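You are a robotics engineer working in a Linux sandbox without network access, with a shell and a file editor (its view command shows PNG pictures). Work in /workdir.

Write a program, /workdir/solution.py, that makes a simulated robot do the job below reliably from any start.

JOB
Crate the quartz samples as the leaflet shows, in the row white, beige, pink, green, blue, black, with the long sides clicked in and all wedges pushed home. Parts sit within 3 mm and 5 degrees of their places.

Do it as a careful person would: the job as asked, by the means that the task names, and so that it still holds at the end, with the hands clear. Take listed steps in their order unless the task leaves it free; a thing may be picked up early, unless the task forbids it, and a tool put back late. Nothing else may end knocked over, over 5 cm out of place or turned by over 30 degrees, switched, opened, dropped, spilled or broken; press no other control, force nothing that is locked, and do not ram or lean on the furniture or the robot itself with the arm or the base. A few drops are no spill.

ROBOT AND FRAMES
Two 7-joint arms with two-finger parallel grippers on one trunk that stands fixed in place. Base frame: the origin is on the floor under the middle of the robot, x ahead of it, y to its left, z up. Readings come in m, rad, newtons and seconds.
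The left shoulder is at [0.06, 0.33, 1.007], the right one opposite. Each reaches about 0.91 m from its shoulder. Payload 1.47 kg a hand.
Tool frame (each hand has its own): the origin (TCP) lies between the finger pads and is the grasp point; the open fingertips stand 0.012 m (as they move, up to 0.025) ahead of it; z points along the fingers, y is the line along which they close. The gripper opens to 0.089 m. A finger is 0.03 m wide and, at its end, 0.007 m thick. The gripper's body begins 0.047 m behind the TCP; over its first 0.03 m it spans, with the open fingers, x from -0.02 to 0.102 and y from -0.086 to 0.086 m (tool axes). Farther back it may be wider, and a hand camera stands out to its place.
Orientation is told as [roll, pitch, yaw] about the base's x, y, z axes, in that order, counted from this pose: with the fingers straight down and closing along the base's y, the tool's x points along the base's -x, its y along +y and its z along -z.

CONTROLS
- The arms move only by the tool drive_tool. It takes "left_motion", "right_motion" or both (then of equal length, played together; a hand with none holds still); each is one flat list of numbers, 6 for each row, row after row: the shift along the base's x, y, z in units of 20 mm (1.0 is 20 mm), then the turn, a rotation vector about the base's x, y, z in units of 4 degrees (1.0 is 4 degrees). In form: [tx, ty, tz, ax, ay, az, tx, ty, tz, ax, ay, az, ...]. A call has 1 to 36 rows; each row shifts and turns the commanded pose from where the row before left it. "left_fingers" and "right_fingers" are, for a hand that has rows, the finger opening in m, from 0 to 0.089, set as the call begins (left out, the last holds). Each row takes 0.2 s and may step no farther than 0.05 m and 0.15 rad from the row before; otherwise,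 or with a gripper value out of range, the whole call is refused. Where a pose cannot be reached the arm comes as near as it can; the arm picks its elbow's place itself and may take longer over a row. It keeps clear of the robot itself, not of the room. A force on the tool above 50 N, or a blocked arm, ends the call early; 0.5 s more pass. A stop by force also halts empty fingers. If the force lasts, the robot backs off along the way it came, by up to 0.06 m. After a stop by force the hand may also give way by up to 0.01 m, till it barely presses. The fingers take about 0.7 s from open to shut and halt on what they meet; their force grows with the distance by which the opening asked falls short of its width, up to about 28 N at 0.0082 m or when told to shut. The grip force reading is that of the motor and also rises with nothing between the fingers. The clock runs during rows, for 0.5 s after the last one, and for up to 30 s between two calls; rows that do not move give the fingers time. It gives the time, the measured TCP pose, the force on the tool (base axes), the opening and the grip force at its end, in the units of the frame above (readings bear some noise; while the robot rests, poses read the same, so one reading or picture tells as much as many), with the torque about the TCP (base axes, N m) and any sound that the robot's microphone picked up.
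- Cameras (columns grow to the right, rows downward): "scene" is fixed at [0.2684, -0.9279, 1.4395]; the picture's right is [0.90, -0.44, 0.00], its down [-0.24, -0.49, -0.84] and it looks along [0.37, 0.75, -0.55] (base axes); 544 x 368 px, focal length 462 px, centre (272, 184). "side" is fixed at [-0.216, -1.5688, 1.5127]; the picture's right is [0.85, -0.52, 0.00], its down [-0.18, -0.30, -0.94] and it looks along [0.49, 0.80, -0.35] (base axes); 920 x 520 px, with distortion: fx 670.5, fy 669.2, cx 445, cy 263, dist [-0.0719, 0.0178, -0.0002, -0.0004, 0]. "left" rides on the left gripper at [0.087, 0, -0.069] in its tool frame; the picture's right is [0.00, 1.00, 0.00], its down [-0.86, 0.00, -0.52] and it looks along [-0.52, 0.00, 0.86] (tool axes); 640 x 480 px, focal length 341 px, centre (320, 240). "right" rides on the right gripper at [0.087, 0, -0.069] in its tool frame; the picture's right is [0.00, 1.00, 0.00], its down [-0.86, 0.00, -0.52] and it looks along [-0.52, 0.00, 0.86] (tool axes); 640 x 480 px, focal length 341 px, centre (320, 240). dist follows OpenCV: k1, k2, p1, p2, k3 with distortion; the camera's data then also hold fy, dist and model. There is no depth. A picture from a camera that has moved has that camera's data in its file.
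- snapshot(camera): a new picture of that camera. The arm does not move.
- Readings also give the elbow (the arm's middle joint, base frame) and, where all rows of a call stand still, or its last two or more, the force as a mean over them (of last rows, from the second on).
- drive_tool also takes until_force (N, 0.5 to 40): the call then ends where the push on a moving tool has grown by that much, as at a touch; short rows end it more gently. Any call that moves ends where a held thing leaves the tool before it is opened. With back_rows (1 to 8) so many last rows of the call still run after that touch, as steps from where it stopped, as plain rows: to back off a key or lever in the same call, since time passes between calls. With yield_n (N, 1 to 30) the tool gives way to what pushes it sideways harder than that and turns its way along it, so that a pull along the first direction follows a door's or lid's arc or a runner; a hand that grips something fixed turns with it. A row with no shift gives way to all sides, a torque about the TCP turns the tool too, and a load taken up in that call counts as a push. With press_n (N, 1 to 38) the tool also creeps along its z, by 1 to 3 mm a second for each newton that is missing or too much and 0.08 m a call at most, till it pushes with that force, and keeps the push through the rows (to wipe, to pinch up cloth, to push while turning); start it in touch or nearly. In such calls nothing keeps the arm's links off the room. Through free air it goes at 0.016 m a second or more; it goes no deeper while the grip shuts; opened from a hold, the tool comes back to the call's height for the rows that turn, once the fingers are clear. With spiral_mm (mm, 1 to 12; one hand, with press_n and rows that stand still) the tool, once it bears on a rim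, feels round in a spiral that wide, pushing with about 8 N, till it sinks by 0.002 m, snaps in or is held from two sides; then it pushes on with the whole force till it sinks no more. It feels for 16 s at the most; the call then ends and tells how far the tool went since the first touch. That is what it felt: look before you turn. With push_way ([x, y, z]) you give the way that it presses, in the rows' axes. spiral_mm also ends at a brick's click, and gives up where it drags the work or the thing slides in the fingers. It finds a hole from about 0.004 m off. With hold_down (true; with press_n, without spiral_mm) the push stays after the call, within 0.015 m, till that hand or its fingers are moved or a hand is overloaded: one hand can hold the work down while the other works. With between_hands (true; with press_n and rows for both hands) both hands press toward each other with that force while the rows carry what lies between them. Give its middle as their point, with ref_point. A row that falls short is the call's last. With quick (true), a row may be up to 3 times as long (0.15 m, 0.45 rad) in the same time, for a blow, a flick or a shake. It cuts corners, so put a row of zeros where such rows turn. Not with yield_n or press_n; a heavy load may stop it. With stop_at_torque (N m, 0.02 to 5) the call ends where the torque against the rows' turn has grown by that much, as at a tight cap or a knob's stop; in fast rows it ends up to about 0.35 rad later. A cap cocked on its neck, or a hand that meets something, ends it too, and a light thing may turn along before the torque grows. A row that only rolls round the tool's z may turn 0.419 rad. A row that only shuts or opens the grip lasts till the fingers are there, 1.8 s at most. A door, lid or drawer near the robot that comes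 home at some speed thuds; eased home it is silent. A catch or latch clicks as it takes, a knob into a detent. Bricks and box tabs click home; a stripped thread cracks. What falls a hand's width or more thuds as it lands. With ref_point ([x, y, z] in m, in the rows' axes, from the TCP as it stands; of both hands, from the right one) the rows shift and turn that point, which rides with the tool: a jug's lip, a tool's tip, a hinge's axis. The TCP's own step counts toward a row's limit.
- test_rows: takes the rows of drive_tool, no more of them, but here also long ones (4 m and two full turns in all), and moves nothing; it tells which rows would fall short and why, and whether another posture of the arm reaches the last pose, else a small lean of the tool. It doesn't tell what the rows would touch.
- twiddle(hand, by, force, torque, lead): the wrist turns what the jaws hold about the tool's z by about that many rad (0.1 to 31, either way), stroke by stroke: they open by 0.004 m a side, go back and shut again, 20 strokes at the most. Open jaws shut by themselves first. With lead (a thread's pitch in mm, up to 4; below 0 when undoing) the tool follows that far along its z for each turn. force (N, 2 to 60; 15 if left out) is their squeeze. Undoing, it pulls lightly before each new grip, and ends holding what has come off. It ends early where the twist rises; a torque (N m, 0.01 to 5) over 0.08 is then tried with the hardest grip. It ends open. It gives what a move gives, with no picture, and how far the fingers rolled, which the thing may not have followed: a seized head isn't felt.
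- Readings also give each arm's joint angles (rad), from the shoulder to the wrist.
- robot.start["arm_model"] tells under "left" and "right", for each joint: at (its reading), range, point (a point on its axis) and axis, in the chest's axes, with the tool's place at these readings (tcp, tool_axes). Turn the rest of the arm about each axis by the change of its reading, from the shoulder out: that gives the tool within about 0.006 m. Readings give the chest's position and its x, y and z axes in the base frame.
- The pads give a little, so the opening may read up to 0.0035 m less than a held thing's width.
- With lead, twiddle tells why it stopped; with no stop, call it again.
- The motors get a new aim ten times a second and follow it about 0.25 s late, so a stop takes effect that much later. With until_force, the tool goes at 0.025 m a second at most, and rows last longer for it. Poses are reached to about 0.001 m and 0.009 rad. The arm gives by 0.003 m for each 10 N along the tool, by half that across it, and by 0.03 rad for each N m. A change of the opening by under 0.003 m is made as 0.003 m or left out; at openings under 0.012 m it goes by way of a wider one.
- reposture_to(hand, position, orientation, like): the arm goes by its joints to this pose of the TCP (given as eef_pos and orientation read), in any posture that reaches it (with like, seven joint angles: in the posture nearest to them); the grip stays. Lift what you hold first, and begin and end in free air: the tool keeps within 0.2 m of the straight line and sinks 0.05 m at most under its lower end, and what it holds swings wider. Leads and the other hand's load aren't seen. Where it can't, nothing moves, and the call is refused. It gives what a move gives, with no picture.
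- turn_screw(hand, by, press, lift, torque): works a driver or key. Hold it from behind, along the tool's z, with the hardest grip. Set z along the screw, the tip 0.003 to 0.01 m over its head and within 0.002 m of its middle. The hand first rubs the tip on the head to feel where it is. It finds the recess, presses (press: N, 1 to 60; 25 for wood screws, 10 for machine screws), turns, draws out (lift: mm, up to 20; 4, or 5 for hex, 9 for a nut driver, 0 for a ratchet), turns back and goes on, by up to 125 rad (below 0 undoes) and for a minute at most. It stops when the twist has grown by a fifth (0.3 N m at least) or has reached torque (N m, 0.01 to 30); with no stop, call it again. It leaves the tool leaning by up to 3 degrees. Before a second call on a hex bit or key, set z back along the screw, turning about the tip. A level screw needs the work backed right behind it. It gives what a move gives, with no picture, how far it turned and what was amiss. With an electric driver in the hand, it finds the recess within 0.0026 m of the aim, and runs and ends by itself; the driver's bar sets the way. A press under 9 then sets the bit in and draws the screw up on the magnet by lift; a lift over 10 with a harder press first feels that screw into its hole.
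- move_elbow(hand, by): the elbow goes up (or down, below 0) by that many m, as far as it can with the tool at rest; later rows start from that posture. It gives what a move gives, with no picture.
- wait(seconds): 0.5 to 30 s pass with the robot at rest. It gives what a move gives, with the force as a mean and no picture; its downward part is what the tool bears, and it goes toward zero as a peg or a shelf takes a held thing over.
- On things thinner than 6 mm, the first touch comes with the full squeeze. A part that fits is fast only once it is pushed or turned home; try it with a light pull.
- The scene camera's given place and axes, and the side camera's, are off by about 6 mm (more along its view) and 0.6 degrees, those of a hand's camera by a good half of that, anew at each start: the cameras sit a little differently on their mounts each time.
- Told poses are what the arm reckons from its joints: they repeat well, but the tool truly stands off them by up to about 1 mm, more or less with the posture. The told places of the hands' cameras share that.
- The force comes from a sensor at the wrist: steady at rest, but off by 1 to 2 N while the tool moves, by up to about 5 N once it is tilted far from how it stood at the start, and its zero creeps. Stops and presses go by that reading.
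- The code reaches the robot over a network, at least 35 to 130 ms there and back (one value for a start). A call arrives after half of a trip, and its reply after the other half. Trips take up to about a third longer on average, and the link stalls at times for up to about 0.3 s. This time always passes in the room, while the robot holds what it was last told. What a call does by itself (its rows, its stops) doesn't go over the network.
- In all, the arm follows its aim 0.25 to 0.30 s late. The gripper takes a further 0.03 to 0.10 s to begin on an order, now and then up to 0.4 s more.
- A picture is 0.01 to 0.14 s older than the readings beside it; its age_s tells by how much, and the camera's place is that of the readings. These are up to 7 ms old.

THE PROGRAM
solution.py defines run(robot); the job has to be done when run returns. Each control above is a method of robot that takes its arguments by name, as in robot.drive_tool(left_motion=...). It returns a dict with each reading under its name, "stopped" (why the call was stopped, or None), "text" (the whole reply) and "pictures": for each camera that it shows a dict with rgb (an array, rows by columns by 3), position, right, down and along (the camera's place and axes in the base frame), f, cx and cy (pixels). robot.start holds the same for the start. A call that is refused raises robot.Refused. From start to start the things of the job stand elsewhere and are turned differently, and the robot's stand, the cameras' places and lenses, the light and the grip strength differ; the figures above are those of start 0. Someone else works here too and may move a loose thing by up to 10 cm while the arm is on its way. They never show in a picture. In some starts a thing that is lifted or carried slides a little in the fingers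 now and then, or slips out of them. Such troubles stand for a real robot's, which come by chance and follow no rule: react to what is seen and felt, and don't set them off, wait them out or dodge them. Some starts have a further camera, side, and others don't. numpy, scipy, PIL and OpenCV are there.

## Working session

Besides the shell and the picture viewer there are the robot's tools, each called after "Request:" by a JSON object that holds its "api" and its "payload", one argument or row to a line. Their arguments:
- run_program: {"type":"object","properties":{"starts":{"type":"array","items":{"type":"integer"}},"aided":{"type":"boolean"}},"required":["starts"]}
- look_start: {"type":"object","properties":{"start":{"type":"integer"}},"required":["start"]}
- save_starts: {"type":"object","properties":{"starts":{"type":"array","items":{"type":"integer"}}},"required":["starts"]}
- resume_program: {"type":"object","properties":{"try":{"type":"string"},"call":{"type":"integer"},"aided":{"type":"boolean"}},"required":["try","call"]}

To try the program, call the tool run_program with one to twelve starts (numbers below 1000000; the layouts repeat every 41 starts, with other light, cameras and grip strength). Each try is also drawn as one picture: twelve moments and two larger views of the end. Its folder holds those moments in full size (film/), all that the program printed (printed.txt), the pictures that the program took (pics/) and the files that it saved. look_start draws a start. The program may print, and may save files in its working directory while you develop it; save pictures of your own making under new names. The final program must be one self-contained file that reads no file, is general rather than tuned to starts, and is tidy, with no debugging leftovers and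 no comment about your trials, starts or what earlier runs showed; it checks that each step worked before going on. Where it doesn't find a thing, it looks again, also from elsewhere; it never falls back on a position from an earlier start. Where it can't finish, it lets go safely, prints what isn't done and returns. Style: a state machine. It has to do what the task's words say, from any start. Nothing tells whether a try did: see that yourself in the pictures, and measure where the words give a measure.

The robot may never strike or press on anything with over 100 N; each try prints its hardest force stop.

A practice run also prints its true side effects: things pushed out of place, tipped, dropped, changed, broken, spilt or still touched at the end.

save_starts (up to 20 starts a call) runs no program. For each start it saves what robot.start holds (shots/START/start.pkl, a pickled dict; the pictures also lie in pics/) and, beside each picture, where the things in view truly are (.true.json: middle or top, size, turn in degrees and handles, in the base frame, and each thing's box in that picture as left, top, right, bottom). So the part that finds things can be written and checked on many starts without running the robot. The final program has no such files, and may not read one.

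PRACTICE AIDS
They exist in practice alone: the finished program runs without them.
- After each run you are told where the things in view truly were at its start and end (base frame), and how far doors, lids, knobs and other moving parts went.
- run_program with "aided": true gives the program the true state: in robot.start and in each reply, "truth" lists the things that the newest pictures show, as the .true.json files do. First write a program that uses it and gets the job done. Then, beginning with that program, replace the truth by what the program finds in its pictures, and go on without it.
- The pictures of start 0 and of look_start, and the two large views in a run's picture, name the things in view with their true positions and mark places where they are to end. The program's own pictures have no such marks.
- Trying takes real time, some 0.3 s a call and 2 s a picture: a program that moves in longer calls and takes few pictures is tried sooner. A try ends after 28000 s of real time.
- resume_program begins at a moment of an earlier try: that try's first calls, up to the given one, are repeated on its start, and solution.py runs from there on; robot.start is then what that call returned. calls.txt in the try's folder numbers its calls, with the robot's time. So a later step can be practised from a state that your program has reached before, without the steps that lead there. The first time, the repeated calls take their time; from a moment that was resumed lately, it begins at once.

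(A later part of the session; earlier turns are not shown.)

```bash
cd /workdir && cat src/c_vision.py src/d_arm.py
```

```text
# --------------------------------------------------------------------------
# Vision
# --------------------------------------------------------------------------

class Picture:
    """One picture, with the camera's told pose and its arm's correction to it."""

    def __init__(self, data, arm, blinds):
        self.rgb = np.asarray(data["rgb"])
        self.height, self.width = self.rgb.shape[:2]
        self.told = np.eye(4)
        self.told[:3, :3] = Rotation.from_matrix(np.c_[data["right"], data["down"], data["along"]]).as_matrix()
        self.told[:3, 3] = data["position"]
        self.focal = data["f"]
        self.centre = np.array([data["cx"], data["cy"]]) - 0.5
        self.arm, self.blinds = arm, blinds
        self.smooth = cv2.GaussianBlur(self.rgb.astype(np.float32), (0, 0), 0.8)
        self.smooth /= np.percentile(self.smooth[::4, ::4].mean(2), 85)

    def red(self):
        red, green, blue = self.smooth.transpose(2, 0, 1)
        return red - green - np.maximum(green - blue, 0) > 0.26 * red + 0.02

    def blue(self):
        return self.smooth[..., 2] > 1.1 * self.smooth[..., 0] + 0.02

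    def paper(self):
        return (self.smooth[..., 2] > 0.78 * self.smooth[..., 0]) & (self.smooth[..., 2] > 0.5)

    @property
    def pose(self):
        return shifted(self.told @ self.arm.mount, self.arm.bias)

    @property
    def eye(self):
        return self.pose[:3, 3]

    def project(self, points, pose=None):
        """Pixels and depths of points in the base frame."""
        local = apply(inverse(self.pose if pose is None else pose), points)
        return local[..., :2] / np.maximum(local[..., 2:], 1e-3) * self.focal + self.centre, local[..., 2]

    def contains(self, points, border=3):
        pixels, depth = self.project(points)
        return (depth > 0.02) & np.all((pixels >= border) & (pixels <= np.array([self.width, self.height]) - 1 - border), -1)

    def shows(self, points, obstacles):
        """Which points are in the frame and hidden neither by the obstacles nor by the robot."""
        seen = self.contains(points)
        seen[seen] = ~Boxes.joined([obstacles, self.blinds]).hide(self.eye, points[seen])
        return seen

    def on_level(self, pixels, height):
        """Where the rays through pixels meet a level plane."""
        pixels = np.atleast_2d(pixels)
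        rays = np.c_[(pixels - self.centre) / self.focal, np.ones(len(pixels))] @ self.pose[:3, :3].T
        return self.eye + rays * (height - self.eye[2]) / np.minimum(rays[:, 2:], -1e-3)

    def sample(self, pixels):
        """Colours at a two-dimensional array of pixels."""
        return cv2.remap(self.smooth, pixels.astype(np.float32), None, cv2.INTER_LINEAR, borderMode=cv2.BORDER_REPLICATE)

    def values(self, layer, points, obstacles):
        """What one of the picture's layers holds at those of the points that it shows."""
        columns, rows = np.round(self.project(points[self.shows(points, obstacles)])[0]).astype(int).T
        return getattr(self, layer)[rows, columns]


def visible_edges(picture, shape, pose, obstacles):
    """Indices of the shape's edge points that a picture should show."""
    points = apply(pose, shape.points)
    to_eye = unit(apply(inverse(pose), picture.eye) - shape.points)
    facing = np.einsum("nkj,nj->nk", shape.normals, to_eye).max(1) > 0.02
    across = np.abs((to_eye * shape.tangents).sum(1)) < 0.97
    index = np.nonzero(facing & across)[0]
    solid = Boxes.joined([obstacles, shape.boxes.grown(-0.25 * MM).at(pose)])
    return index[picture.shows(points[index], solid)]


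def edge_lines(picture, shape, pose, index):
    """Pixels of edge points, and unit normals of their edges in the picture."""
    pixels = picture.project(apply(pose, shape.points[index]))[0]
    along = unit(picture.project(apply(pose, shape.points[index] + MM * shape.tangents[index]))[0] - pixels)
    return pixels, np.c_[-along[:, 1], along[:, 0]]


def edge_strengths(picture, pixels, normals, span):
    """Strength of the edges that run the right way, every half pixel across each line."""
    offsets = np.arange(-span - 1.5, span + 1.51, 0.5)
    grid = pixels[:, None] + offsets[:, None] * normals[:, None]
    along = np.c_[normals[:, 1], -normals[:, 0]][:, None]
    before, middle, after = (picture.sample(grid + k * along) for k in (-1.0, 0.0, 1.0))
    profile = (before + middle + after) / 3
    across = np.linalg.norm(profile[:, 4:] - profile[:, :-4], axis=2)
    slant = np.linalg.norm(after - before, axis=2)[:, 2:-2]
    return offsets[2:-2], np.maximum(across - slant, 0)


def nearest_edges(picture, pixels, normals, span, faint=0.035):
    """For each line the offset of the likeliest edge across it, and its strength (0: none)."""
    offsets, strength = edge_strengths(picture, pixels, normals, span)
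    left, middle, right = strength[:, :-2], strength[:, 1:-1], strength[:, 2:]
    peaks = (middle >= left) & (middle > right) & (middle > faint)
    appeal = peaks * np.sqrt(np.minimum(middle, 0.4)) * np.exp(-(offsets[1:-1] / span) ** 2)
    rows, best = np.arange(len(pixels)), appeal.argmax(1)
    left, middle, right = left[rows, best], middle[rows, best], right[rows, best]
    finer = 0.25 * (left - right) / np.minimum(left - 2 * middle + right, -1e-6)
    return offsets[1:-1][best] + finer, middle * peaks[rows, best]


@dataclass
class Fit:
    pose: np.ndarray
    share: float           # of the visible edge points, the share that lie on an edge
    count: int             # edge points that should be visible
    doubt: np.ndarray      # standard deviations of the six freedoms

    def is_sure(self, share=0.45):
        """Whether enough edges match, and some of them fix the shape along its length."""
        return self.share > share and self.doubt[0] < 1.2 * MM


def fit_edges(shape, guess, pictures, obstacles, slack, spans=(6, 4, 2.5, 1.5, 1.5), pivot=None, anchor=None):
    """Move a shape till its edges lie on those of the pictures.

    slack gives, in the shape's axes, how far (mm) and by how much (degrees) it may
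    be off the anchor pose; a zero fixes that freedom.
    """
    pivot = frame(shape.middle if pivot is None else pivot)
    anchor = guess if anchor is None else anchor
    slack = np.maximum(np.array(slack, float) * np.repeat([MM, DEG], 3), 1e-7)
    pose, share, count, matrix = guess, 0.0, 0, np.diag(slack ** -2)
    for turn, span in enumerate(spans):
        if turn in (0, 2):
            indices = [visible_edges(picture, shape, pose, obstacles) for picture in pictures]
        rows, misses, strengths = [], [], []
        for picture, index in zip(pictures, indices):
            if not len(index):
                continue
            pixels, normals = edge_lines(picture, shape, pose, index)
            miss, strength = nearest_edges(picture, pixels, normals, span)
            to_camera = inverse(picture.pose) @ pose
            local = apply(to_camera, shape.points[index])
            pull = np.c_[normals, -(normals * local[:, :2]).sum(1) / local[:, 2]] * picture.focal / local[:, 2:]
            pull = pull @ to_camera[:3, :3]
            rows.append(np.c_[pull, np.cross(shape.points[index] - pivot[:3, 3], pull)])
            misses.append(miss)
            strengths.append(strength)
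        if not rows:
            return Fit(guess, 0.0, 0, slack)
        rows, misses, strengths = np.concatenate(rows), np.concatenate(misses), np.concatenate(strengths)
        drift, step = offset_from(anchor @ pivot, pose @ pivot), np.zeros(6)
        for _ in range(5):
            weights = np.minimum(strengths / 0.15, 1) / (1 + ((misses - rows @ step) / (0.35 * span)) ** 2) ** 2
            matrix = (rows.T * weights) @ rows + np.diag(slack ** -2)
            step = np.linalg.solve(matrix, (rows.T * weights) @ misses - drift / slack ** 2)
        pose = pose @ pivot @ frame(step[:3], step[3:]) @ inverse(pivot)
        share = np.mean(np.minimum(strengths / 0.08, 1) * np.exp(-((misses - rows @ step) / 1.0) ** 2))
        count = len(misses)
    return Fit(pose, float(share), count, np.sqrt(np.diag(np.linalg.inv(matrix))))


def calibrate(arm, pictures, station, obstacles):
    """Find how an arm's camera sits on its mount, and the base, from pictures of the base."""
    prior = np.repeat([4 * MM, 0.4 * DEG], 3)
    mount = offset_from(np.eye(4), arm.mount)
    for _ in range(2):
        seen = []
        for picture in pictures:
            fit = fit_edges(BASE, station, [picture], obstacles, (10, 10, 5, 1, 1, 2), (14, 9, 5, 3, 2, 1.5))
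            if fit.share < 0.55:
                continue
            index = visible_edges(picture, BASE, fit.pose, obstacles)
            pixels, normals = edge_lines(picture, BASE, fit.pose, index)
            miss, strength = nearest_edges(picture, pixels, normals, 1.5)
            good = strength > 0.06
            seen.append((picture, BASE.points[index][good], (pixels + miss[:, None] * normals)[good], normals[good]))
        if len(seen) < 3:
            return None

        def misses(values, start=station, seen=seen):
            base, camera = start @ frame(values[:3], (0, 0, values[3])), frame(values[4:7], values[7:])
            errors = [((picture.project(apply(base, points), picture.told @ camera)[0] - found) * normals).sum(1)
                      for picture, points, found, normals in seen]
            return np.concatenate(errors + [values[4:] / prior])

        values = least_squares(misses, np.r_[np.zeros(4), mount], loss="soft_l1", f_scale=0.5, x_scale=MM).x
        station, mount = station @ frame(values[:3], (0, 0, values[3])), values[4:]
        arm.mount = frame(mount[:3], mount[3:])
    return station


def skin_values(pictures, layer, shape, pose, obstacles, boxes=slice(None)):
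    """A layer's values on the visible faces of some of a shape's boxes."""
    solid = Boxes.joined([obstacles.grown(MM), shape.boxes.at(pose)])
    points = apply(pose, shape.skin[boxes].reshape(-1, 3))
    return np.concatenate([picture.values(layer, points, solid) for picture in pictures])


def edge_map(pictures, plane, obstacles):
    """Strength and doubled direction of the edges that the pictures agree on in a level plane."""
    total, views = np.zeros((3,) + plane.shape[:2], np.float32), np.zeros(plane.shape[:2], np.float32)
    coarse = plane[::3, ::3]
    for picture in pictures:
        seen = picture.shows(coarse.reshape(-1, 3), obstacles).reshape(coarse.shape[:2]).astype(np.uint8)
        if not seen.any():
            continue
        seen = cv2.resize(cv2.erode(seen, np.ones((2, 2))), views.shape[::-1], interpolation=cv2.INTER_NEAREST)
        view = cv2.GaussianBlur(picture.sample(picture.project(plane)[0]), (0, 0), 0.8)
        dx, dy = cv2.Sobel(view, -1, 1, 0) / 8, cv2.Sobel(view, -1, 0, 1) / 8
        tensor = np.array([dx * dx + dy * dy, dx * dx - dy * dy, 2 * dx * dy]).sum(3)
        total += tensor / (tensor[0] + 0.0006) * seen
        views += seen
    return total[1:] / np.maximum(views, 1)


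def outline_matches(shape, rest, pictures, region, obstacles, yaws, count, cell=0.002):
    """Poses at which the outline of a shape's top face best matches the pictures.

    rest is the shape's pose on a level floor; region is x0, x1, y0, y1 and that floor's height.
    """
    points, normals = apply(rest, shape.points), shape.normals @ rest[:3, :3].T
    upward = normals[..., 2].max(1) > 0.99
    levels, counts = np.unique(points[upward, 2].round(4), return_counts=True)
    level = levels[counts >= 0.8 * counts.max()].max()
    on_top = upward & (np.abs(points[:, 2] - level) < 1e-4)
    points, (tx, ty, _) = points[on_top, :2], (shape.tangents[on_top] @ rest[:3, :3].T).T

    x0, x1, y0, y1, floor = region
    xs, ys = np.meshgrid(np.arange(x0, x1, cell), np.arange(y0, y1, cell))
    pad = int(np.linalg.norm(points, axis=1).max() / cell) + 2
    edges = edge_map(pictures, np.dstack([xs, ys, np.full(xs.shape, floor + level)]), obstacles)
    edges = np.pad(edges, ((0, 0), (pad, pad), (pad, pad)))
    best, best_yaw = np.zeros(xs.shape, np.float32), np.zeros(xs.shape)
    for yaw in yaws:
        score = np.zeros(xs.shape, np.float32)
        cells = np.round(points @ frame(rotvec=(0, 0, yaw))[:2, :2].T / cell).astype(int) + pad
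        for (i, j), angle in zip(cells, 2 * (np.arctan2(ty, tx) + yaw)):
            window = edges[:, j:j + xs.shape[0], i:i + xs.shape[1]]
            score -= math.cos(angle) * window[0] + math.sin(angle) * window[1]
        best_yaw[score > best] = yaw
        best = np.maximum(best, score)
    found = []
    for _ in range(count):
        j, i = np.unravel_index(best.argmax(), best.shape)
        found.append(frame((xs[j, i], ys[j, i], floor), (0, 0, best_yaw[j, i])) @ rest)
        best[np.hypot(xs - xs[j, i], ys - ys[j, i]) < 0.02] = 0
    return found


def slack_on_floor(pose, shift, turn):
    """Slack for a fit in which a part slides and turns on a level floor."""
    upright = np.abs(pose[2, :3]) > 0.7
    return np.r_[np.where(upright, 0.7, shift), np.where(upright, turn, 0.5)]


def red_patches(picture, floor, obstacles):
    """Where on a floor the wedge-sized red patches are that no known thing accounts for."""
    _, labels, stats, _ = cv2.connectedComponentsWithStats(picture.red.astype(np.uint8))
    patches = []
    for label in np.nonzero(stats[1:, 4] > 25)[0] + 1:
        pixels = np.argwhere(labels == label)[:, ::-1]
        sample = picture.on_level(pixels[::max(1, len(pixels) // 150)], floor + 9 * MM)
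        free = sample[~obstacles.hide(picture.eye, sample)]
        if len(free) > 0.2 * len(sample):
            area = len(pixels) * len(free) / len(sample) * (picture.project(free.mean(0))[1] / picture.focal) ** 2
            if 120 < area / MM ** 2 < 2600 and np.linalg.norm(free - free.mean(0), axis=1).max() < 0.07:
                patches.append(free)
    return patches


def wedge_matches(patch, picture, rest, floor, obstacles):
    """The two poses, both resting as given, at which a wedge best covers a red patch and nothing else."""
    beyond = picture.eye + 1.5 * (patch - picture.eye)
    scored = []
    for yaw in np.arange(0, 360, 15) * DEG:
        pose = frame((0, 0, floor), (0, 0, yaw)) @ rest
        centre = apply(pose, np.array([10, 0, 8.5]) * MM)
        pose = shifted(pose, picture.on_level(picture.project(patch)[0].mean(0), centre[2])[0] - centre)
        red = skin_values([picture], "red", WEDGE.shape, pose, obstacles)
        covered = WEDGE.shape.boxes.at(pose).hide(picture.eye, beyond).mean()
        scored.append((covered * red.sum() / max(len(red), 1), pose))
    scored.sort(key=lambda match: -match[0])
    best = scored[0][1]
    return [best, next(pose for _, pose in scored if np.linalg.norm(step_between(best, pose)[1]) > 1)]


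def find_leaflet(pictures, station):
    """The leaflet's pose, by the lower edge of its white sheet; None if it doesn't show."""
    xs, ys = np.meshgrid(np.arange(0, 400, 4), np.arange(-700, 300, 4))
    points = apply(station, np.dstack([xs, ys, np.full(xs.shape, BENCH_Z + 13)]).reshape(-1, 3) * MM)
    white, views = np.zeros((2, len(points)), np.float32)
    for picture in pictures:
        seen = picture.contains(points)
        seen[seen] = ~picture.blinds.hide(picture.eye, points[seen])
        columns, rows = np.round(picture.project(points[seen])[0]).astype(int).T
        white[seen] += 2.0 * picture.paper[rows, columns] - 1
        views[seen] += 1
    white = (white / np.maximum(views, 1)).reshape(xs.shape)
    best = (0.3, None)
    for yaw in range(-30, 31, 2):
        kernel = np.zeros((131, 81), np.float32)
        for across, reach, weight in ((5, 250, -1), (5, 210, 2), (-9, 250, -1)):
            for x, y, _ in apply(spot(0, 0, 0, yaw), [(across, along, 0) for along in range(-reach, reach + 1, 10)]):
                kernel[65 + round(y / 4), 40 + round(x / 4)] += weight / 100
        score = cv2.filter2D(white, -1, kernel, borderType=cv2.BORDER_CONSTANT)
        score[:, :25] = 0
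        if score.max() > best[0]:
            best = (score.max(), spot(xs.flat[score.argmax()], ys.flat[score.argmax()], BENCH_Z, yaw))
    return None if best[1] is None else station @ best[1] @ LEAFLET_LEAN
# --------------------------------------------------------------------------
# An arm
# --------------------------------------------------------------------------

class Arm:
    """Moves one arm and keeps its latest readings."""

    def __init__(self, robot, name):
        self.robot, self.name = robot, name
        self.side = 1 if name == "left" else -1
        chest = np.array(robot.start["chest axes"]).T
        self.shoulder = robot.start["chest position"] + chest @ robot.start["arm_model"][name]["point"][0]
        self.mount = np.eye(4)     # correction to its camera's told pose
        self.bias = np.zeros(3)    # correction to its camera's told positions
        self.offset = np.zeros(3)  # correction to its tool's
        self.parking = tool_pose([0.55, self.side * 0.56, 1.07, 0, -0.05, np.pi + self.side * 0.4])
        self.held, self.grasp = None, None
        self.fell_short = False
        self.read(robot.start)

    def read(self, reply):
        self.pose = frame(reply[f"{self.name}_eef_pos"] + self.offset)
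        self.pose[:3, :3] = Rotation.from_euler("xyz", reply[f"{self.name}_orientation"]).as_matrix() @ HAND_DOWN
        self.width = reply[f"{self.name}_grip_width"]
        self.force = np.array(reply[f"{self.name}_force"])
        self.joints = np.array(reply[f"{self.name}_joint angles"])
        self.stopped, self.text = reply["stopped"], reply["text"]

    def shift_readings(self, shift):
        self.offset, self.pose = self.offset + shift, shifted(self.pose, shift)

    def agree_with(self, picture):
        """The tool's readings stand a little off its camera's: draw them together."""
        self.shift_readings(0.3 * (picture.told[:3, 3] + self.bias - (self.pose @ CAMERA_IN_TOOL)[:3, 3]))

    def play(self, rows, fingers=None, **options):
        """Run rows of shifts and turns; tell whether they ran to their end."""
        rows = np.array(rows) / np.repeat([0.02, 4 * DEG], 3)
        if fingers is not None:
            options[f"{self.name}_fingers"] = float(np.clip(fingers, 0, WIDE_OPEN))
        for first in range(0, len(rows), 36):
            motion = {f"{self.name}_motion": rows[first:first + 36].ravel().tolist()}
            self.read(self.robot.drive_tool(**motion, **options))
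            if self.stopped:
                return False
        return True

    def follow(self, poses, pace=0.04, rest=0, **options):
        """Go through poses in straight steps."""
        rows = []
        for start, end in itertools.pairwise([self.pose, *poses]):
            shift, turn = step_between(start, end)
            count = int(max(np.linalg.norm(shift), 0.29 * np.linalg.norm(turn)) / pace) + 1
            rows += [np.r_[shift, turn] / count] * count
        return self.play(rows + [np.zeros(6)] * rest, **options)

    def rest(self, rows=2, **options):
        return self.play(np.zeros((rows, 6)), **options)

    def nudge(self, shift, **options):
        return self.follow([shifted(self.pose, shift)], **options)

    def reposture(self, goal):
        """Go to a pose by the joints, in the posture that leaves them the most room."""
        orientation = Rotation.from_matrix(goal[:3, :3] @ HAND_DOWN).as_euler("xyz")
        self.read(self.robot.reposture_to(hand=self.name, position=(goal[:3, 3] - self.offset).tolist(),
                                          orientation=orientation.tolist(), like=EASY_POSTURE.tolist()))

    def raise_elbow(self):
        """An elbow that has drifted sideways would swing the shoulder round to its stop."""
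        if abs(self.joints[2]) > 30 * DEG:
            self.read(self.robot.move_elbow(hand=self.name, by=0.15))

    def is_twisted(self):
        """Whether the joints have drifted from the posture that the plans count on."""
        return abs(self.joints[2]) > 70 * DEG or abs(self.side * self.joints[6] - self.roll(self.pose)) > np.pi

    def is_at(self, goal, within=4 * MM):
        shift, turn = step_between(self.pose, goal)
        return np.linalg.norm(shift) < within and np.linalg.norm(turn) < 10 * within

    def stretch(self, pose):
        """Distance from the shoulder to the wrist that a tool pose asks for."""
        axis = pose[:3, 2]
        way = pose[:3, 3] - WRIST_BEHIND * axis - self.shoulder
        along = way @ axis
        return math.hypot(math.sqrt(max(way @ way - along ** 2, 0)) - WRIST_ASIDE, along)

    def bearing(self, pose):
        way = pose[:3, 3] - WRIST_BEHIND * pose[:3, 2] - self.shoulder
        return math.atan2(way[1], way[0])

    def coordinates(self, pose):
        """Position, lean and heading; the heading is unwrapped as the last joint turns."""
        x, y, z = pose[:3, 2]
        lean = np.array([y, -x, 0]) * math.atan2(math.hypot(x, y), -z) / max(math.hypot(x, y), 1e-9)
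        heading = yaw_of(frame(rotvec=-lean)[:3, :3] @ pose[:3, :3] @ HAND_DOWN)
        bearing = self.bearing(pose)
        return np.r_[pose[:3, 3], lean[:2], bearing + (heading - bearing) % (2 * np.pi)]

    def roll(self, pose):
        """Turn of the last joint from the middle of its range."""
        return self.coordinates(pose)[5] - self.bearing(pose) - np.pi

    def reaches(self, pose, stretch=FULL_STRETCH):
        return (0.27 < self.stretch(pose) < stretch and pose[0, 3] > 0.24 and self.side * pose[1, 3] > -0.3
                and abs(self.roll(pose)) < FULL_ROLL)

    def limbs(self, pose):
        """Boxes for the wrist and the forearm at a tool pose."""
        wrist = pose[:3, 3] - WRIST_BEHIND * pose[:3, 2]
        back = unit(self.shoulder + 0.1 * UP - wrist)
        aside = unit(np.array([-back[1], back[0], 0]))
        axes = np.array([back, aside, np.cross(back, aside)]).T
        return Boxes(np.array([wrist + 0.03 * back, wrist + 0.2 * back]), np.array([axes, axes]),
                     np.array([(0.08, 0.09, 0.055), (0.12, 0.06, 0.05)]))

    def boxes(self, pose=None, hand=None):
        pose = self.pose if pose is None else pose
        hand = hand_boxes(self.width) if hand is None else hand
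        return Boxes.joined([hand.at(pose), self.limbs(pose)])


def tool_pose(coordinates):
    pose = frame(coordinates[:3], (coordinates[3], coordinates[4], 0)) @ frame(rotvec=(0, 0, coordinates[5]))
    pose[:3, :3] = pose[:3, :3] @ HAND_DOWN
    return pose


# --------------------------------------------------------------------------
# Routes
# --------------------------------------------------------------------------

class Router:
    """Finds a way between two tool poses that is in reach and clear of things."""
    SCALE = np.array([1, 1, 1, 0.25, 0.25, 0.15])
    MARGIN = 0.014

    def __init__(self, arm, hand, obstacles, start, goal):
        self.arm, self.hand, self.obstacles = arm, hand, obstacles
        self.ends = [arm.coordinates(start), arm.coordinates(goal)]
        self.end_gaps = [self.gap(start), self.gap(goal)]
        self.stretch = max(FULL_STRETCH, arm.stretch(start), arm.stretch(goal)) + 0.5 * MM
        self.roll = max(FULL_ROLL, abs(arm.roll(start)), abs(arm.roll(goal))) + 3 * DEG
        self.random = np.random.default_rng(0)

    def gap(self, pose):
        return self.arm.boxes(pose, self.hand).clearance(self.obstacles, 0.04)

    def distance(self, a, b):
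        return np.linalg.norm((a - b) * self.SCALE, axis=-1)

    def room(self, point):
        """Clearance beyond what is asked for here; less is asked close to either end."""
        pose = tool_pose(point)
        if (not 0.25 < self.arm.stretch(pose) < self.stretch or point[0] < 0.22
                or abs(point[5] - self.arm.bearing(pose) - np.pi) > self.roll):
            return -1
        asked = min(gap - 0.5 * MM + 0.2 * max(self.distance(point, end) - 0.025, 0)
                    for gap, end in zip(self.end_gaps, self.ends))
        return self.gap(pose) - min(asked, self.MARGIN)

    def advance(self, a, b):
        """The share of the straight way from a to b that is free."""
        length, done, ahead = max(self.distance(a, b), 1e-9), 0.0, 0.0
        while done < 1:
            room = self.room(a + ahead * (b - a))
            if room < 0:
                break
            done, ahead = ahead, min(1.0, ahead + max(0.8 * room, 0.005) / length)
        return done

    def is_free(self, way):
        return all(self.advance(a, b) == 1 for a, b in itertools.pairwise(way))

    def over_the_top(self):
        start, goal = self.ends
        for height in max(start[2], goal[2]) + np.array([0, 0.025, 0.05, 0.08, 0.11, 0.15]):
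            way = [start, np.r_[start[:2], height, start[3:]], np.r_[goal[:2], height, goal[3:]], goal]
            if self.is_free(way):
                return way
        return None

    def grow_trees(self, rounds):
        """Two random trees, one from each end, that grow till they meet."""
        trees = [[(end, None)] for end in self.ends]

        def extend(tree, target):
            nearest = int(self.distance(np.array([point for point, _ in tree]), target).argmin())
            origin = tree[nearest][0]
            share = self.advance(origin, target)
            if share < 1 and share * self.distance(origin, target) < 0.01:
                return 0
            tree.append((origin + (share if share == 1 else 0.85 * share) * (target - origin), nearest))
            return share

        def branch(tree, index=-1):
            point, parent = tree[index]
            return [point] + ([] if parent is None else branch(tree, parent))

        for turn in range(rounds):
            own, other = trees[turn % 2], trees[1 - turn % 2]
            target = own[self.random.integers(len(own))][0] + self.random.uniform(0.2, 1) * (
                self.random.normal((-0.02, 0, 0.07, 0, -0.1, 0), (0.07, 0.09, 0.05, 0.15, 0.15, 0.2)))
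            if np.hypot(*target[3:5]) < 65 * DEG and extend(own, target) and extend(other, own[-1][0]) == 1:
                return branch(trees[0])[::-1] + branch(trees[1])[1:]
        return None

    def shortened(self, way):
        short, index = [way[0]], 0
        while index < len(way) - 1:
            index = next(k for k in range(len(way) - 1, index, -1) if k == index + 1 or self.is_free([way[index], way[k]]))
            short.append(way[index])
        return short

    def find(self, rounds=400):
        """Tool poses 0.2 s apart, slower near things and at corners; None if there is no way."""
        way = self.ends if self.is_free(self.ends) else self.over_the_top() or self.grow_trees(rounds)
        if way is None:
            return None
        poses = []
        for a, b in itertools.pairwise(self.shortened(way)):
            length = max(np.linalg.norm((b - a)[:3]), 0.29 * (np.linalg.norm((b - a)[3:5]) + abs((b - a)[5])), 1e-9)
            done, pace = 0.0, 0.004
            while done < length:
                gap = self.gap(tool_pose(a + done / length * (b - a)))
                pace = min(np.clip(1.3 * gap, 0.01, 0.038), pace + 0.012, 0.012 + 0.5 * (length - done))
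                done = min(length, done + pace)
                poses.append(tool_pose(a + done / length * (b - a)))
            poses.append(poses[-1])
        return poses
```

```bash
cd /workdir && cat src/e_scene.py src/f_plan.py
```

```text
# --------------------------------------------------------------------------
# What is where
# --------------------------------------------------------------------------

@dataclass(eq=False)
class Part:
    kind: Kind
    pose: np.ndarray
    colour: str = ""
    sunk: float = 0        # lift in mm that frees it from what it stands in
    seated: bool = False
    fetched: bool = False
    sought: bool = False   # found again a moment ago

    @property
    def boxes(self):
        return self.kind.shape.boxes.at(self.pose)

    @property
    def middle(self):
        return apply(self.pose, self.kind.shape.middle)

    @property
    def upright(self):
        return self.pose[2, 2] > 0.95


@dataclass(eq=False)
class Seat:
    kind: Kind
    place: np.ndarray      # from the middle of the base's top
    colour: str = ""
    part: Part = None
    tries: int = 0

    def __str__(self):
        x, y = self.place[:2, 3]
        where = ["far"] * int(x > 0) + ["near"] * int(x < 0) + ["left"] * int(y > 0) + ["right"] * int(y < 0)
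        return " ".join(([self.colour] if self.colour else where) + [self.kind.name])

    def takes(self, part):
        return part.kind is self.kind and part.colour == self.colour

    def poses(self, crate):
        """The poses in which a part sits rightly here."""
        return [crate @ self.place @ spot(0, 0, 0, yaw) for yaw in ((0,) if self.kind is WEDGE else (0, 180))]

    def entry(self, crate):
        """The way from the seat to where a part waits before it goes in."""
        if self.kind is WEDGE:
            return (crate @ self.place)[:3, :3] @ np.array([-WEDGE.sunk_in - 6, 0, 3]) * MM
        return (self.kind.sunk_in + 13) * MM * UP


def leaflet_steps():
    """The seats, in the leaflet's order."""
    return ([Seat(COMB, spot(x, 0, -11, 90)) for x in (26, -26)]
            + [Seat(SAMPLE, spot(0, 82.5 - 33 * k, 8), colour) for k, colour in enumerate(ROW)]
            + [Seat(SIDE, spot(x, 0, -11, 90)) for x in (53.5, -53.5)]
            + [Seat(END, spot(0, y, 0)) for y in (-104.5, 104.5)]
            + [Seat(BATTEN, spot(x, 0, 89, 90)) for x in (26, -26)]
            + [Seat(LID, spot(0, 0, 104, 90))]
            + [Seat(WEDGE, spot(x, y, 113, yaw)) for x, yaw in ((69.5, 180), (-69.5, 0)) for y in (-55, 55)])


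@dataclass
class Scene:
    station: np.ndarray    # where the base stood at first; the stands are fixed round it
    crate: np.ndarray      # where it stands now
    parts: list
    leaflet: np.ndarray = None
    surveyed: bool = False

    def at(self, x, y, z):
        return apply(self.station, np.array([x, y, z]) * MM)

    @property
    def bench(self):
        return self.at(0, 0, BENCH_Z)[2]

    def region(self, x, y, half_depth, half_width):
        x, y, _ = self.at(x, y, 0)
        return max(x - half_depth, self.at(-290, 0, 0)[0]), x + half_depth, y - half_width, y + half_width

    def solids(self, *without):
        sets = [BENCH.at(self.station), STANDS.at(self.station), BASE.boxes.at(self.crate)]
        if self.leaflet is not None:
            sets.append(LEAFLET.boxes.at(self.leaflet))
        return Boxes.joined(sets + [part.boxes for part in self.parts if part not in without])

    def obstacles(self, *without):
        """What the hands keep clear of; before the survey, all the room that things might take."""
        return self.solids(*without) if self.surveyed else UNSURVEYED.at(self.station)

    def move_crate(self, pose):
        for part in self.parts:
            if part.seated:
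                part.pose = pose @ inverse(self.crate) @ part.pose
        self.crate = pose

    def fit_crate(self, pictures):
        """Fit the base together with the parts that sit in it without play; seek it if it has slid away."""
        tight = [part for part in self.parts if part.seated and part.kind in (COMB, SIDE, END, LID)]
        shape = Assembly([(BASE, np.eye(4))] + [(part.kind.shape, inverse(self.crate) @ part.pose) for part in tight])

        def fit_from(guess, slack, spans):
            others = [part.boxes.at(guess @ inverse(self.crate)) if part.seated else part.boxes
                      for part in self.parts if part not in tight]
            return fit_edges(shape, guess, pictures, Boxes.joined([STANDS.at(self.station)] + others), slack, spans)

        fits = [fit_from(self.crate, (1.5, 1.5, 0.7, 0, 0, 0.7), (6, 4, 2.5, 1.5, 1.5))]
        if fits[0].share < 0.45 and fits[0].count > 60:
            top, rest = (LID.shape, spot(0, 0, 104, 90)) if self.has_lid() else (BASE, np.eye(4))
            matches = outline_matches(top, rest, pictures, (*self.region(0, 0, 0.25, 0.3), self.crate[2, 3]),
                                      Boxes.of([]), np.arange(-20, 21, 2) * DEG, 3)
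            for guess in [self.crate] + [match @ inverse(rest) for match in matches]:
                fits.append(fit_from(guess, (6, 6, 0.7, 0, 0, 3), (14, 9, 5, 3, 2, 1.5)))
        return max(fits, key=lambda fit: fit.share * (fit.count > 60) + 0.05 * (fit is fits[0]))

    def has_lid(self):
        return any(part.kind is LID and part.seated for part in self.parts)

    def missing(self, kind):
        return KIT[kind] - sum(part.kind is kind for part in self.parts)

    def foreseen(self, seats, kind):
        """The scene as it will be when the turn of a kind of part has come."""
        earlier = list(itertools.takewhile(lambda seat: seat.kind is not kind, seats))
        used = {seat.kind for seat in earlier}
        return replace(self, parts=[part for part in self.parts if part.kind not in used]
                       + [Part(seat.kind, self.crate @ seat.place, seated=True) for seat in earlier])


def find_base(pictures):
    """The base's pose from the picture that shows it best; None if none does."""
    fits = []
    for picture in pictures:
        for guess in outline_matches(BASE, np.eye(4), [picture], BASE_REGION, Boxes.of([]), np.arange(-20, 21, 2) * DEG, 2):
            fits.append(fit_edges(BASE, guess, [picture], Boxes.of([]), (10, 10, 3, 0, 0, 3)))
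    best = max(fits, key=lambda fit: fit.share * fit.count)
    return best.pose if best.share > 0.65 and best.count > 70 else None


def colour_of(part, pictures, scene):
    """A sample's colour as a share of the base's; None if it doesn't show."""
    shares = []
    top = apply(scene.crate, np.array([(x, y, 0) for x in (-68, 0, 68) for y in range(-120, 121, 20)]) * MM)
    for picture in pictures:
        wood = picture.values("smooth", top, scene.solids().grown(-0.5 * MM))
        if len(wood) > 3:
            shares += list(skin_values([picture], "smooth", SAMPLE.shape, part.pose, scene.solids(part)) / np.median(wood, 0))
    return np.median(shares, 0) if len(shares) > 8 else None


def name_colours(scene, pictures):
    """Share out the colours that no sample has yet among the samples that have none."""
    unnamed = [part for part in scene.parts if part.kind is SAMPLE and not part.colour]
    names = [name for name in ROW if name not in [part.colour for part in scene.parts]]
    if len(unnamed) == len(names) == 1:
        unnamed[0].colour = names[0]
        return
    seen = [(part, colour) for part in unnamed if (colour := colour_of(part, pictures, scene)) is not None]
    if seen:
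        ratios = np.log([[colour / ROW[name] for name in names] for _, colour in seen])
        for row, column in zip(*linear_sum_assignment(ratios.var(2) + 0.1 * ratios.mean(2) ** 2)):
            seen[row][0].colour = names[column]


def is_room_for(part, scene):
    return part.boxes.clearance(scene.solids(part)) > -2.5 * MM


def find_in_stands(kind, scene, pictures):
    """Add the parts of a kind that stand in their stands."""
    expected = [Part(kind, scene.station @ stand, sunk=22) for stand in STANDS_OF.get(kind, ())]
    expected = [part for part in expected if is_room_for(part, scene)]
    scene.parts += expected
    for part in expected:
        fit = fit_edges(kind.shape, part.pose, pictures, scene.solids(part), (3, 1, 0.7, 1, 0, 0.7))
        print("   stand", kind.name, round(fit.share, 2), fit.count)  # DEV
        if fit.share < 0.4 or fit.count < 20:
            scene.parts.remove(part)


def find_wedges(scene, pictures, floor, region):
    """Add the wedges that lie on a floor."""
    x0, x1, y0, y1 = region
    for picture in pictures:
        for patch in red_patches(picture, floor, scene.solids().grown(3 * MM)):
            middle, solids = patch.mean(0), scene.solids()
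            if not (x0 < middle[0] < x1 and y0 < middle[1] < y1) or solids.grown(3 * MM).hide(picture.eye, patch).mean() > 0.5:
                continue
            near = [other for other in pictures if other.contains(middle)]
            fits = [fit_edges(WEDGE.shape, guess, near, solids, slack_on_floor(guess, 4, 10))
                    for rest in WEDGE.resting_poses() for guess in wedge_matches(patch, picture, rest, floor, solids)]
            fit = max(fits, key=lambda fit: fit.share + 0.05 * (fit.pose[2, 2] > 0.9))
            red, part = skin_values(near, "red", WEDGE.shape, fit.pose, solids), Part(WEDGE, fit.pose)
            if fit.share > 0.5 and red.sum() > max(0.5 * len(red), 10) and is_room_for(part, scene):
                scene.parts.append(part)


def find_by_outline(kind, scene, pictures, floor, region, count):
    """Add up to so many parts of a kind that lie on a floor."""
    solids, fits = scene.solids(), []
    yaws = np.arange(0, 180 if kind in (BATTEN, LID, SAMPLE) else 360, 1.5 if kind is BATTEN else 2) * DEG
    rests = kind.resting_poses()
    for rest in rests[:1] if kind is BATTEN else rests:
        for guess in outline_matches(kind.shape, rest, pictures, (*region, floor), solids.grown(2 * MM), yaws, 2 * count + 1):
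            fits.append(fit_edges(kind.shape, guess, pictures, solids, slack_on_floor(guess, 4, 2)))
    for fit in sorted(fits, key=lambda fit: -fit.share):
        part = Part(kind, fit.pose)
        if count and fit.share > 0.5 and fit.count > 0.3 * len(kind.shape.points) and is_room_for(part, scene):
            print("   found", kind.name, round(fit.share, 2), fit.count)  # DEV
            scene.parts.append(part)
            count -= 1


def forget_moved(scene, pictures):
    """Drop the parts, other than those in the crate, that the pictures show to be gone."""
    for part in [part for part in scene.parts if not part.seated and not part.sunk]:
        fit = fit_edges(part.kind.shape, part.pose, pictures, scene.solids(part), slack_on_floor(part.pose, 3, 3))
        if fit.count > 0.3 * len(part.kind.shape.points):
            if fit.share < 0.45:
                scene.parts.remove(part)
            else:
                part.pose = fit.pose


def find_missing(scene, pictures, region):
    """Look for all that is missing: first as parts are laid out, then as they may have fallen."""
    for kind in filter(scene.missing, KIT):
        find_in_stands(kind, scene, pictures)
    floors = [(scene.bench, region), (scene.at(0, 0, 113 * scene.has_lid())[2], scene.region(0, 0, 0.1, 0.15))]
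    for floor, area in floors:
        for kind in filter(scene.missing, KIT):
            if kind is WEDGE:
                find_wedges(scene, pictures, floor, area)
            else:
                find_by_outline(kind, scene, pictures, floor, area, scene.missing(kind))
    name_colours(scene, pictures)


def viewpoints(arm, target, distances, stretch=0.62):
    """Tool poses in reach from which the camera has the target in the clear part of its picture."""
    way = target - arm.shoulder
    bearing = math.atan2(way[1], way[0])
    turn = frame(rotvec=(0, 0, bearing))[:3, :3]
    poses = []
    for roll, outward, aside in itertools.product(range(-144, 145, 36), (-20, 0, 12, 24, 36, 50), (0, -22, 22)):
        lean = turn @ np.array([aside, -outward, 0]) * DEG
        pose = tool_pose(np.r_[0, 0, 0, lean[:2], bearing + np.pi + roll * DEG])
        for distance in distances:
            view = shifted(pose, target - apply(pose @ CAMERA_IN_TOOL, distance * unit(np.array([0, -0.22, 1]))))
            if arm.reaches(view, stretch):
                poses.append(view)
    return poses


def slope_of_view(pose, target):
    """Angle of the camera's line of sight from the vertical."""
    return math.acos(unit((pose @ CAMERA_IN_TOOL)[:3, 3] - target)[2])


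# --------------------------------------------------------------------------
# Planning a grasp
# --------------------------------------------------------------------------

AWKWARD = 4.5              # a plan that costs more is better split in two


@dataclass
class Grip:
    pose: np.ndarray       # of the tool in the part's frame, once the fingers are shut
    width: float
    cost: float
    nudge: np.ndarray      # how the fingers move the part as they shut
    span: float            # what the part takes up between the fingers before that


def grip_pose(place, top, floor, turn, width):
    """The tool, turned from straight down, with what its pads cover between floor and top centred over a place."""
    pose = np.eye(4)
    pose[:3, :3] = turn[:3, :3] @ HAND_DOWN
    tip = tip_ahead(width)
    lowest = apply(pose, [(x, y, tip) for x in (-0.013, 0.013) for y in (-width / 2 - 0.007, width / 2 + 0.007)])[:, 2].min()
    pad = apply(pose, [(x * MM, 0, tip - z * MM) for x in range(-13, 14, 2) for z in range(0, 38, 2)])
    covering = pad[pad[:, 2] <= max(lowest + top - floor, pad[:, 2].min())]
    return shifted(pose, np.r_[place - covering.mean(0)[:2], floor - lowest])


def shows_an_end(shape, pose):
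    """Whether the camera of a hand at this pose has one of a shape's two ends in its picture."""
    _, down, ahead = apply(inverse(pose @ CAMERA_IN_TOOL), [(x, 0, shape.high[2]) for x in (shape.low[0], shape.high[0])]).T
    return np.any(np.abs(down) < 0.67 * ahead)


@functools.cache
def upright_grips(kind):
    """Grips on an upright part's two faces, by which it can go into its seat."""
    grips, width = [], kind.thickness * MM
    for (along, top, floor, cost), tilt, yaw in itertools.product(kind.holds, range(-48, 49, 8), (0, 180)):
        pose = grip_pose((along * MM, 0), top * MM, floor * MM, frame(rotvec=(0, tilt * DEG, 0)) @ spot(0, 0, 0, yaw), width)
        if abs(tilt) <= kind.tilt and hand_boxes(width + 2 * MM).at(pose).clearance(kind.shape.boxes) > 0.9 * MM:
            cost += (tilt / 25) ** 2 + 1.5 * (kind is BATTEN and not shows_an_end(kind.shape, pose))
            grips += [Grip(pose, width, cost + abs(lean), turned_about(8 * MM * UP, (lean * DEG, 0, 0)), width)
                      for lean in kind.leans]
    return grips


@functools.cache
def fetching_grips(kind):
    """Grips that only have to bring an upright part nearer: slanting, off its middle, and turning it as they shut."""
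    grips = []
    for (x, y, top, floor, heading, width, cost), tilt, lean, twist in itertools.product(
            FETCHING_HOLDS[kind], range(-60, 61, 10), (0, -12, 12, -24, 24), range(-45, 46, 15)):
        span = (width + 30 * abs(math.sin(twist * DEG))) / math.cos(twist * DEG) + (top - floor) * abs(math.sin(lean * DEG))
        floor += (span + 10 - width) / 2 * abs(math.sin(lean * DEG))
        turn = spot(0, 0, 0, heading) @ frame(rotvec=(lean * DEG, 0, 0)) @ frame(rotvec=(0, tilt * DEG, 0))
        for yaw in (0, 180) if top - floor > 4 + width * abs(math.sin(lean * DEG)) and span < 80 else ():
            pose = grip_pose((x * MM, y * MM), top * MM, floor * MM, turn @ spot(0, 0, 0, yaw), width * MM)
            grips.append(Grip(pose, width * MM, cost + (tilt / 45) ** 2 + (lean / 14) ** 2 + (twist / 28) ** 2,
                              turned_about(np.array([x, y, 0]) * MM, (0, 0, twist * DEG)), span * MM))
    return grips


@dataclass
class Plan:
    arm: Arm
    part: Part
    grip: Grip
    opening: float         # of the fingers as they come down
    run_up: np.ndarray     # from the pick to where the hand starts to come in
    goal: np.ndarray       # the part's pose at the end
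    entry: np.ndarray      # from there to where it waits before it goes in
    cost: float
    seat: Seat = None
    origin: np.ndarray = None      # of the tool, where it took the part

    @property
    def pick(self):
        return self.part.pose @ self.grip.nudge @ self.grip.pose


def lift_of(part, grip):
    """The shift that frees a part once it is gripped."""
    if part.kind is WEDGE and part.sunk:
        return -(part.sunk + 6) * MM * part.pose[:3, 0]
    return (part.sunk + 6) * MM * ((part.pose @ grip.nudge)[:3, 2] if part.sunk else UP)


def strain(arm, pose):
    """How awkward a tool pose is for the arm; infinite if it is out of reach."""
    if not arm.reaches(pose):
        return np.inf
    return (max(arm.stretch(pose) - 0.58, 0) / 0.04) ** 2 + (max(abs(arm.roll(pose)) / DEG - 115, 0) / 40) ** 2


def least_gap(arm, width, start, shift, obstacles):
    """The least clearance of the hand while it shifts from a pose."""
    hand, shares = hand_boxes(round(width, 4)), np.linspace(0, 1, math.ceil(np.linalg.norm(shift) / 0.015) + 1)
    return min(arm.boxes(shifted(start, share * shift), hand).clearance(obstacles, 0.01) for share in shares)


def way_out(arm, pose, width, obstacles):
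    """The best straight shift by which an open hand leaves a pose, and its clearance."""
    best = (None, -np.inf)
    for length, way in itertools.product((0.06, 0.04), (-pose[:3, 2], UP)):
        if arm.reaches(shifted(pose, length * way)):
            gap = least_gap(arm, width, pose, length * way, obstacles)
            if gap > best[1] + MM:
                best = (length * way, gap)
    return best


def tightness(gap):
    return np.inf if gap < 0.4 * MM else 2 * max(1 - gap / 0.004, 0) ** 2


def putting_cost(arm, place, entry, width, obstacles):
    """What the room for the hand costs while it brings a part in and leaves it."""
    cost = tightness(least_gap(arm, width, place, entry, obstacles))
    return cost if cost == np.inf else cost + tightness(way_out(arm, place, width + 0.005, obstacles)[1]) / 2


def plan_move(arms, part, goals, entry, grips, obstacles):
    """The easiest way to take a part to one of the goals, or None."""
    options = []
    for arm, grip in itertools.product(arms, grips):
        pick = part.pose @ grip.nudge @ grip.pose
        cost = grip.cost + strain(arm, pick)
        if cost < np.inf:
            cost += strain(arm, shifted(pick, lift_of(part, grip))) / 2
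            options.append((cost, len(options), arm, grip, pick))
    best, bound = None, np.inf
    for cost, _, arm, grip, pick in sorted(options):
        if cost >= bound:
            break
        if min(least_gap(arm, width, pick, np.zeros(3), obstacles) for width in (grip.span + 0.006, grip.width)) < 0.4 * MM:
            continue
        puts = [strain(arm, goal @ grip.pose) + strain(arm, shifted(goal, entry) @ grip.pose) / 2 + rank / len(goals) * (len(goals) > 2)
                for rank, goal in enumerate(goals)]
        if cost + min(puts, default=np.inf) >= bound:
            continue
        takes = []
        for extra, penalty in ((0.024, 0), (0.016, 0.1), (0.01, 0.4), (0.006, 1)):
            if not takes or penalty < min(takes)[0]:
                opening = min(grip.span + extra, WIDE_OPEN)
                run_up, gap = way_out(arm, pick, opening, obstacles)
                takes.append((penalty + tightness(gap), len(takes), opening, run_up))
        take, _, opening, run_up = min(takes)
        for index in np.argsort(puts):
            total = cost + take + puts[index]
            if total < bound:
                total += putting_cost(arm, goals[index] @ grip.pose, entry, grip.width, obstacles)
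            if total < bound:
                best, bound = Plan(arm, part, grip, opening, run_up, goals[index], entry, total), total
    return best


def plan_seating(scene, arms, part, seat):
    """The easiest way to take an upright part straight to a seat, or None."""
    if not part.upright:
        return None
    plan = plan_move(arms, part, seat.poses(scene.crate), seat.entry(scene.crate), upright_grips(part.kind),
                     scene.obstacles(part))
    return plan and replace(plan, seat=seat)


def match_up(scene, arms, parts, seats):
    """Plans that give as many of the seats as can be a part each, in the order of the seats."""
    plans = [[plan_seating(scene, arms, part, seat) for part in parts] for seat in seats]
    costs = np.array([[plan.cost if plan else 1000 for plan in row] for row in plans]).reshape(len(seats), len(parts))
    return [plans[row][column] for row, column in zip(*linear_sum_assignment(costs)) if plans[row][column]]


def free_spots(scene, later, part):
    """Upright poses on the bench with room round them, now and later; the handiest first."""
    now, later = (Boxes.joined([STANDS.at(scene.station), BASE.boxes.at(scene.crate)]
                               + [other.boxes for other in when.parts if other is not part]) for when in (scene, later))
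    now = Boxes.joined([now] + [LEAFLET.boxes.at(scene.leaflet) for _ in range(scene.leaflet is not None)])
    hand = Boxes.of([(-60, 60, -70, 70, 60, 300)])
    spots = []
    for x, y, yaw in itertools.product(range(-170, 131, 30), range(-480, 521, 25), range(0, 360, 45)):
        place = spot(x, y, BENCH_Z, yaw)
        pose = scene.station @ place
        if apply(place, part.kind.shape.corners)[:, 0].min() > -190 * MM and hand.at(pose).clearance(later) > 0:
            room = part.kind.shape.boxes.at(pose).clearance(now, 0.04)
            if room > 0.018:
                spots.append((0.1 * np.hypot(x + 40, y) * MM - room, len(spots), pose))
    return [pose for _, _, pose in sorted(spots)]


def plan_fetching(scene, later, arms, part, seat):
    """A way to move an upright part to a spot from which it can later go to its seat with ease, or None."""
    if not part.upright or part.kind not in FETCHING_HOLDS:
        return None
    spots = free_spots(scene, later, part)
    later = replace(later, parts=[other for other in later.parts if other is not part])
    plans = []
    for _ in range(6):
        plan = plan_move(arms, part, spots, 0.012 * UP, fetching_grips(part.kind), scene.obstacles(part))
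        if plan is None:
            break
        onward = plan_seating(later, arms, replace(part, pose=plan.goal), seat)
        if onward:
            plans.append(replace(plan, cost=plan.cost + onward.cost))
            if onward.cost < AWKWARD / 2:
                break
        spots = [pose for pose in spots if np.linalg.norm(offset_from(plan.goal, pose) * np.repeat([1, 0.2], 3)) > 0.1]
    return min(plans, key=lambda plan: plan.cost, default=None)
```

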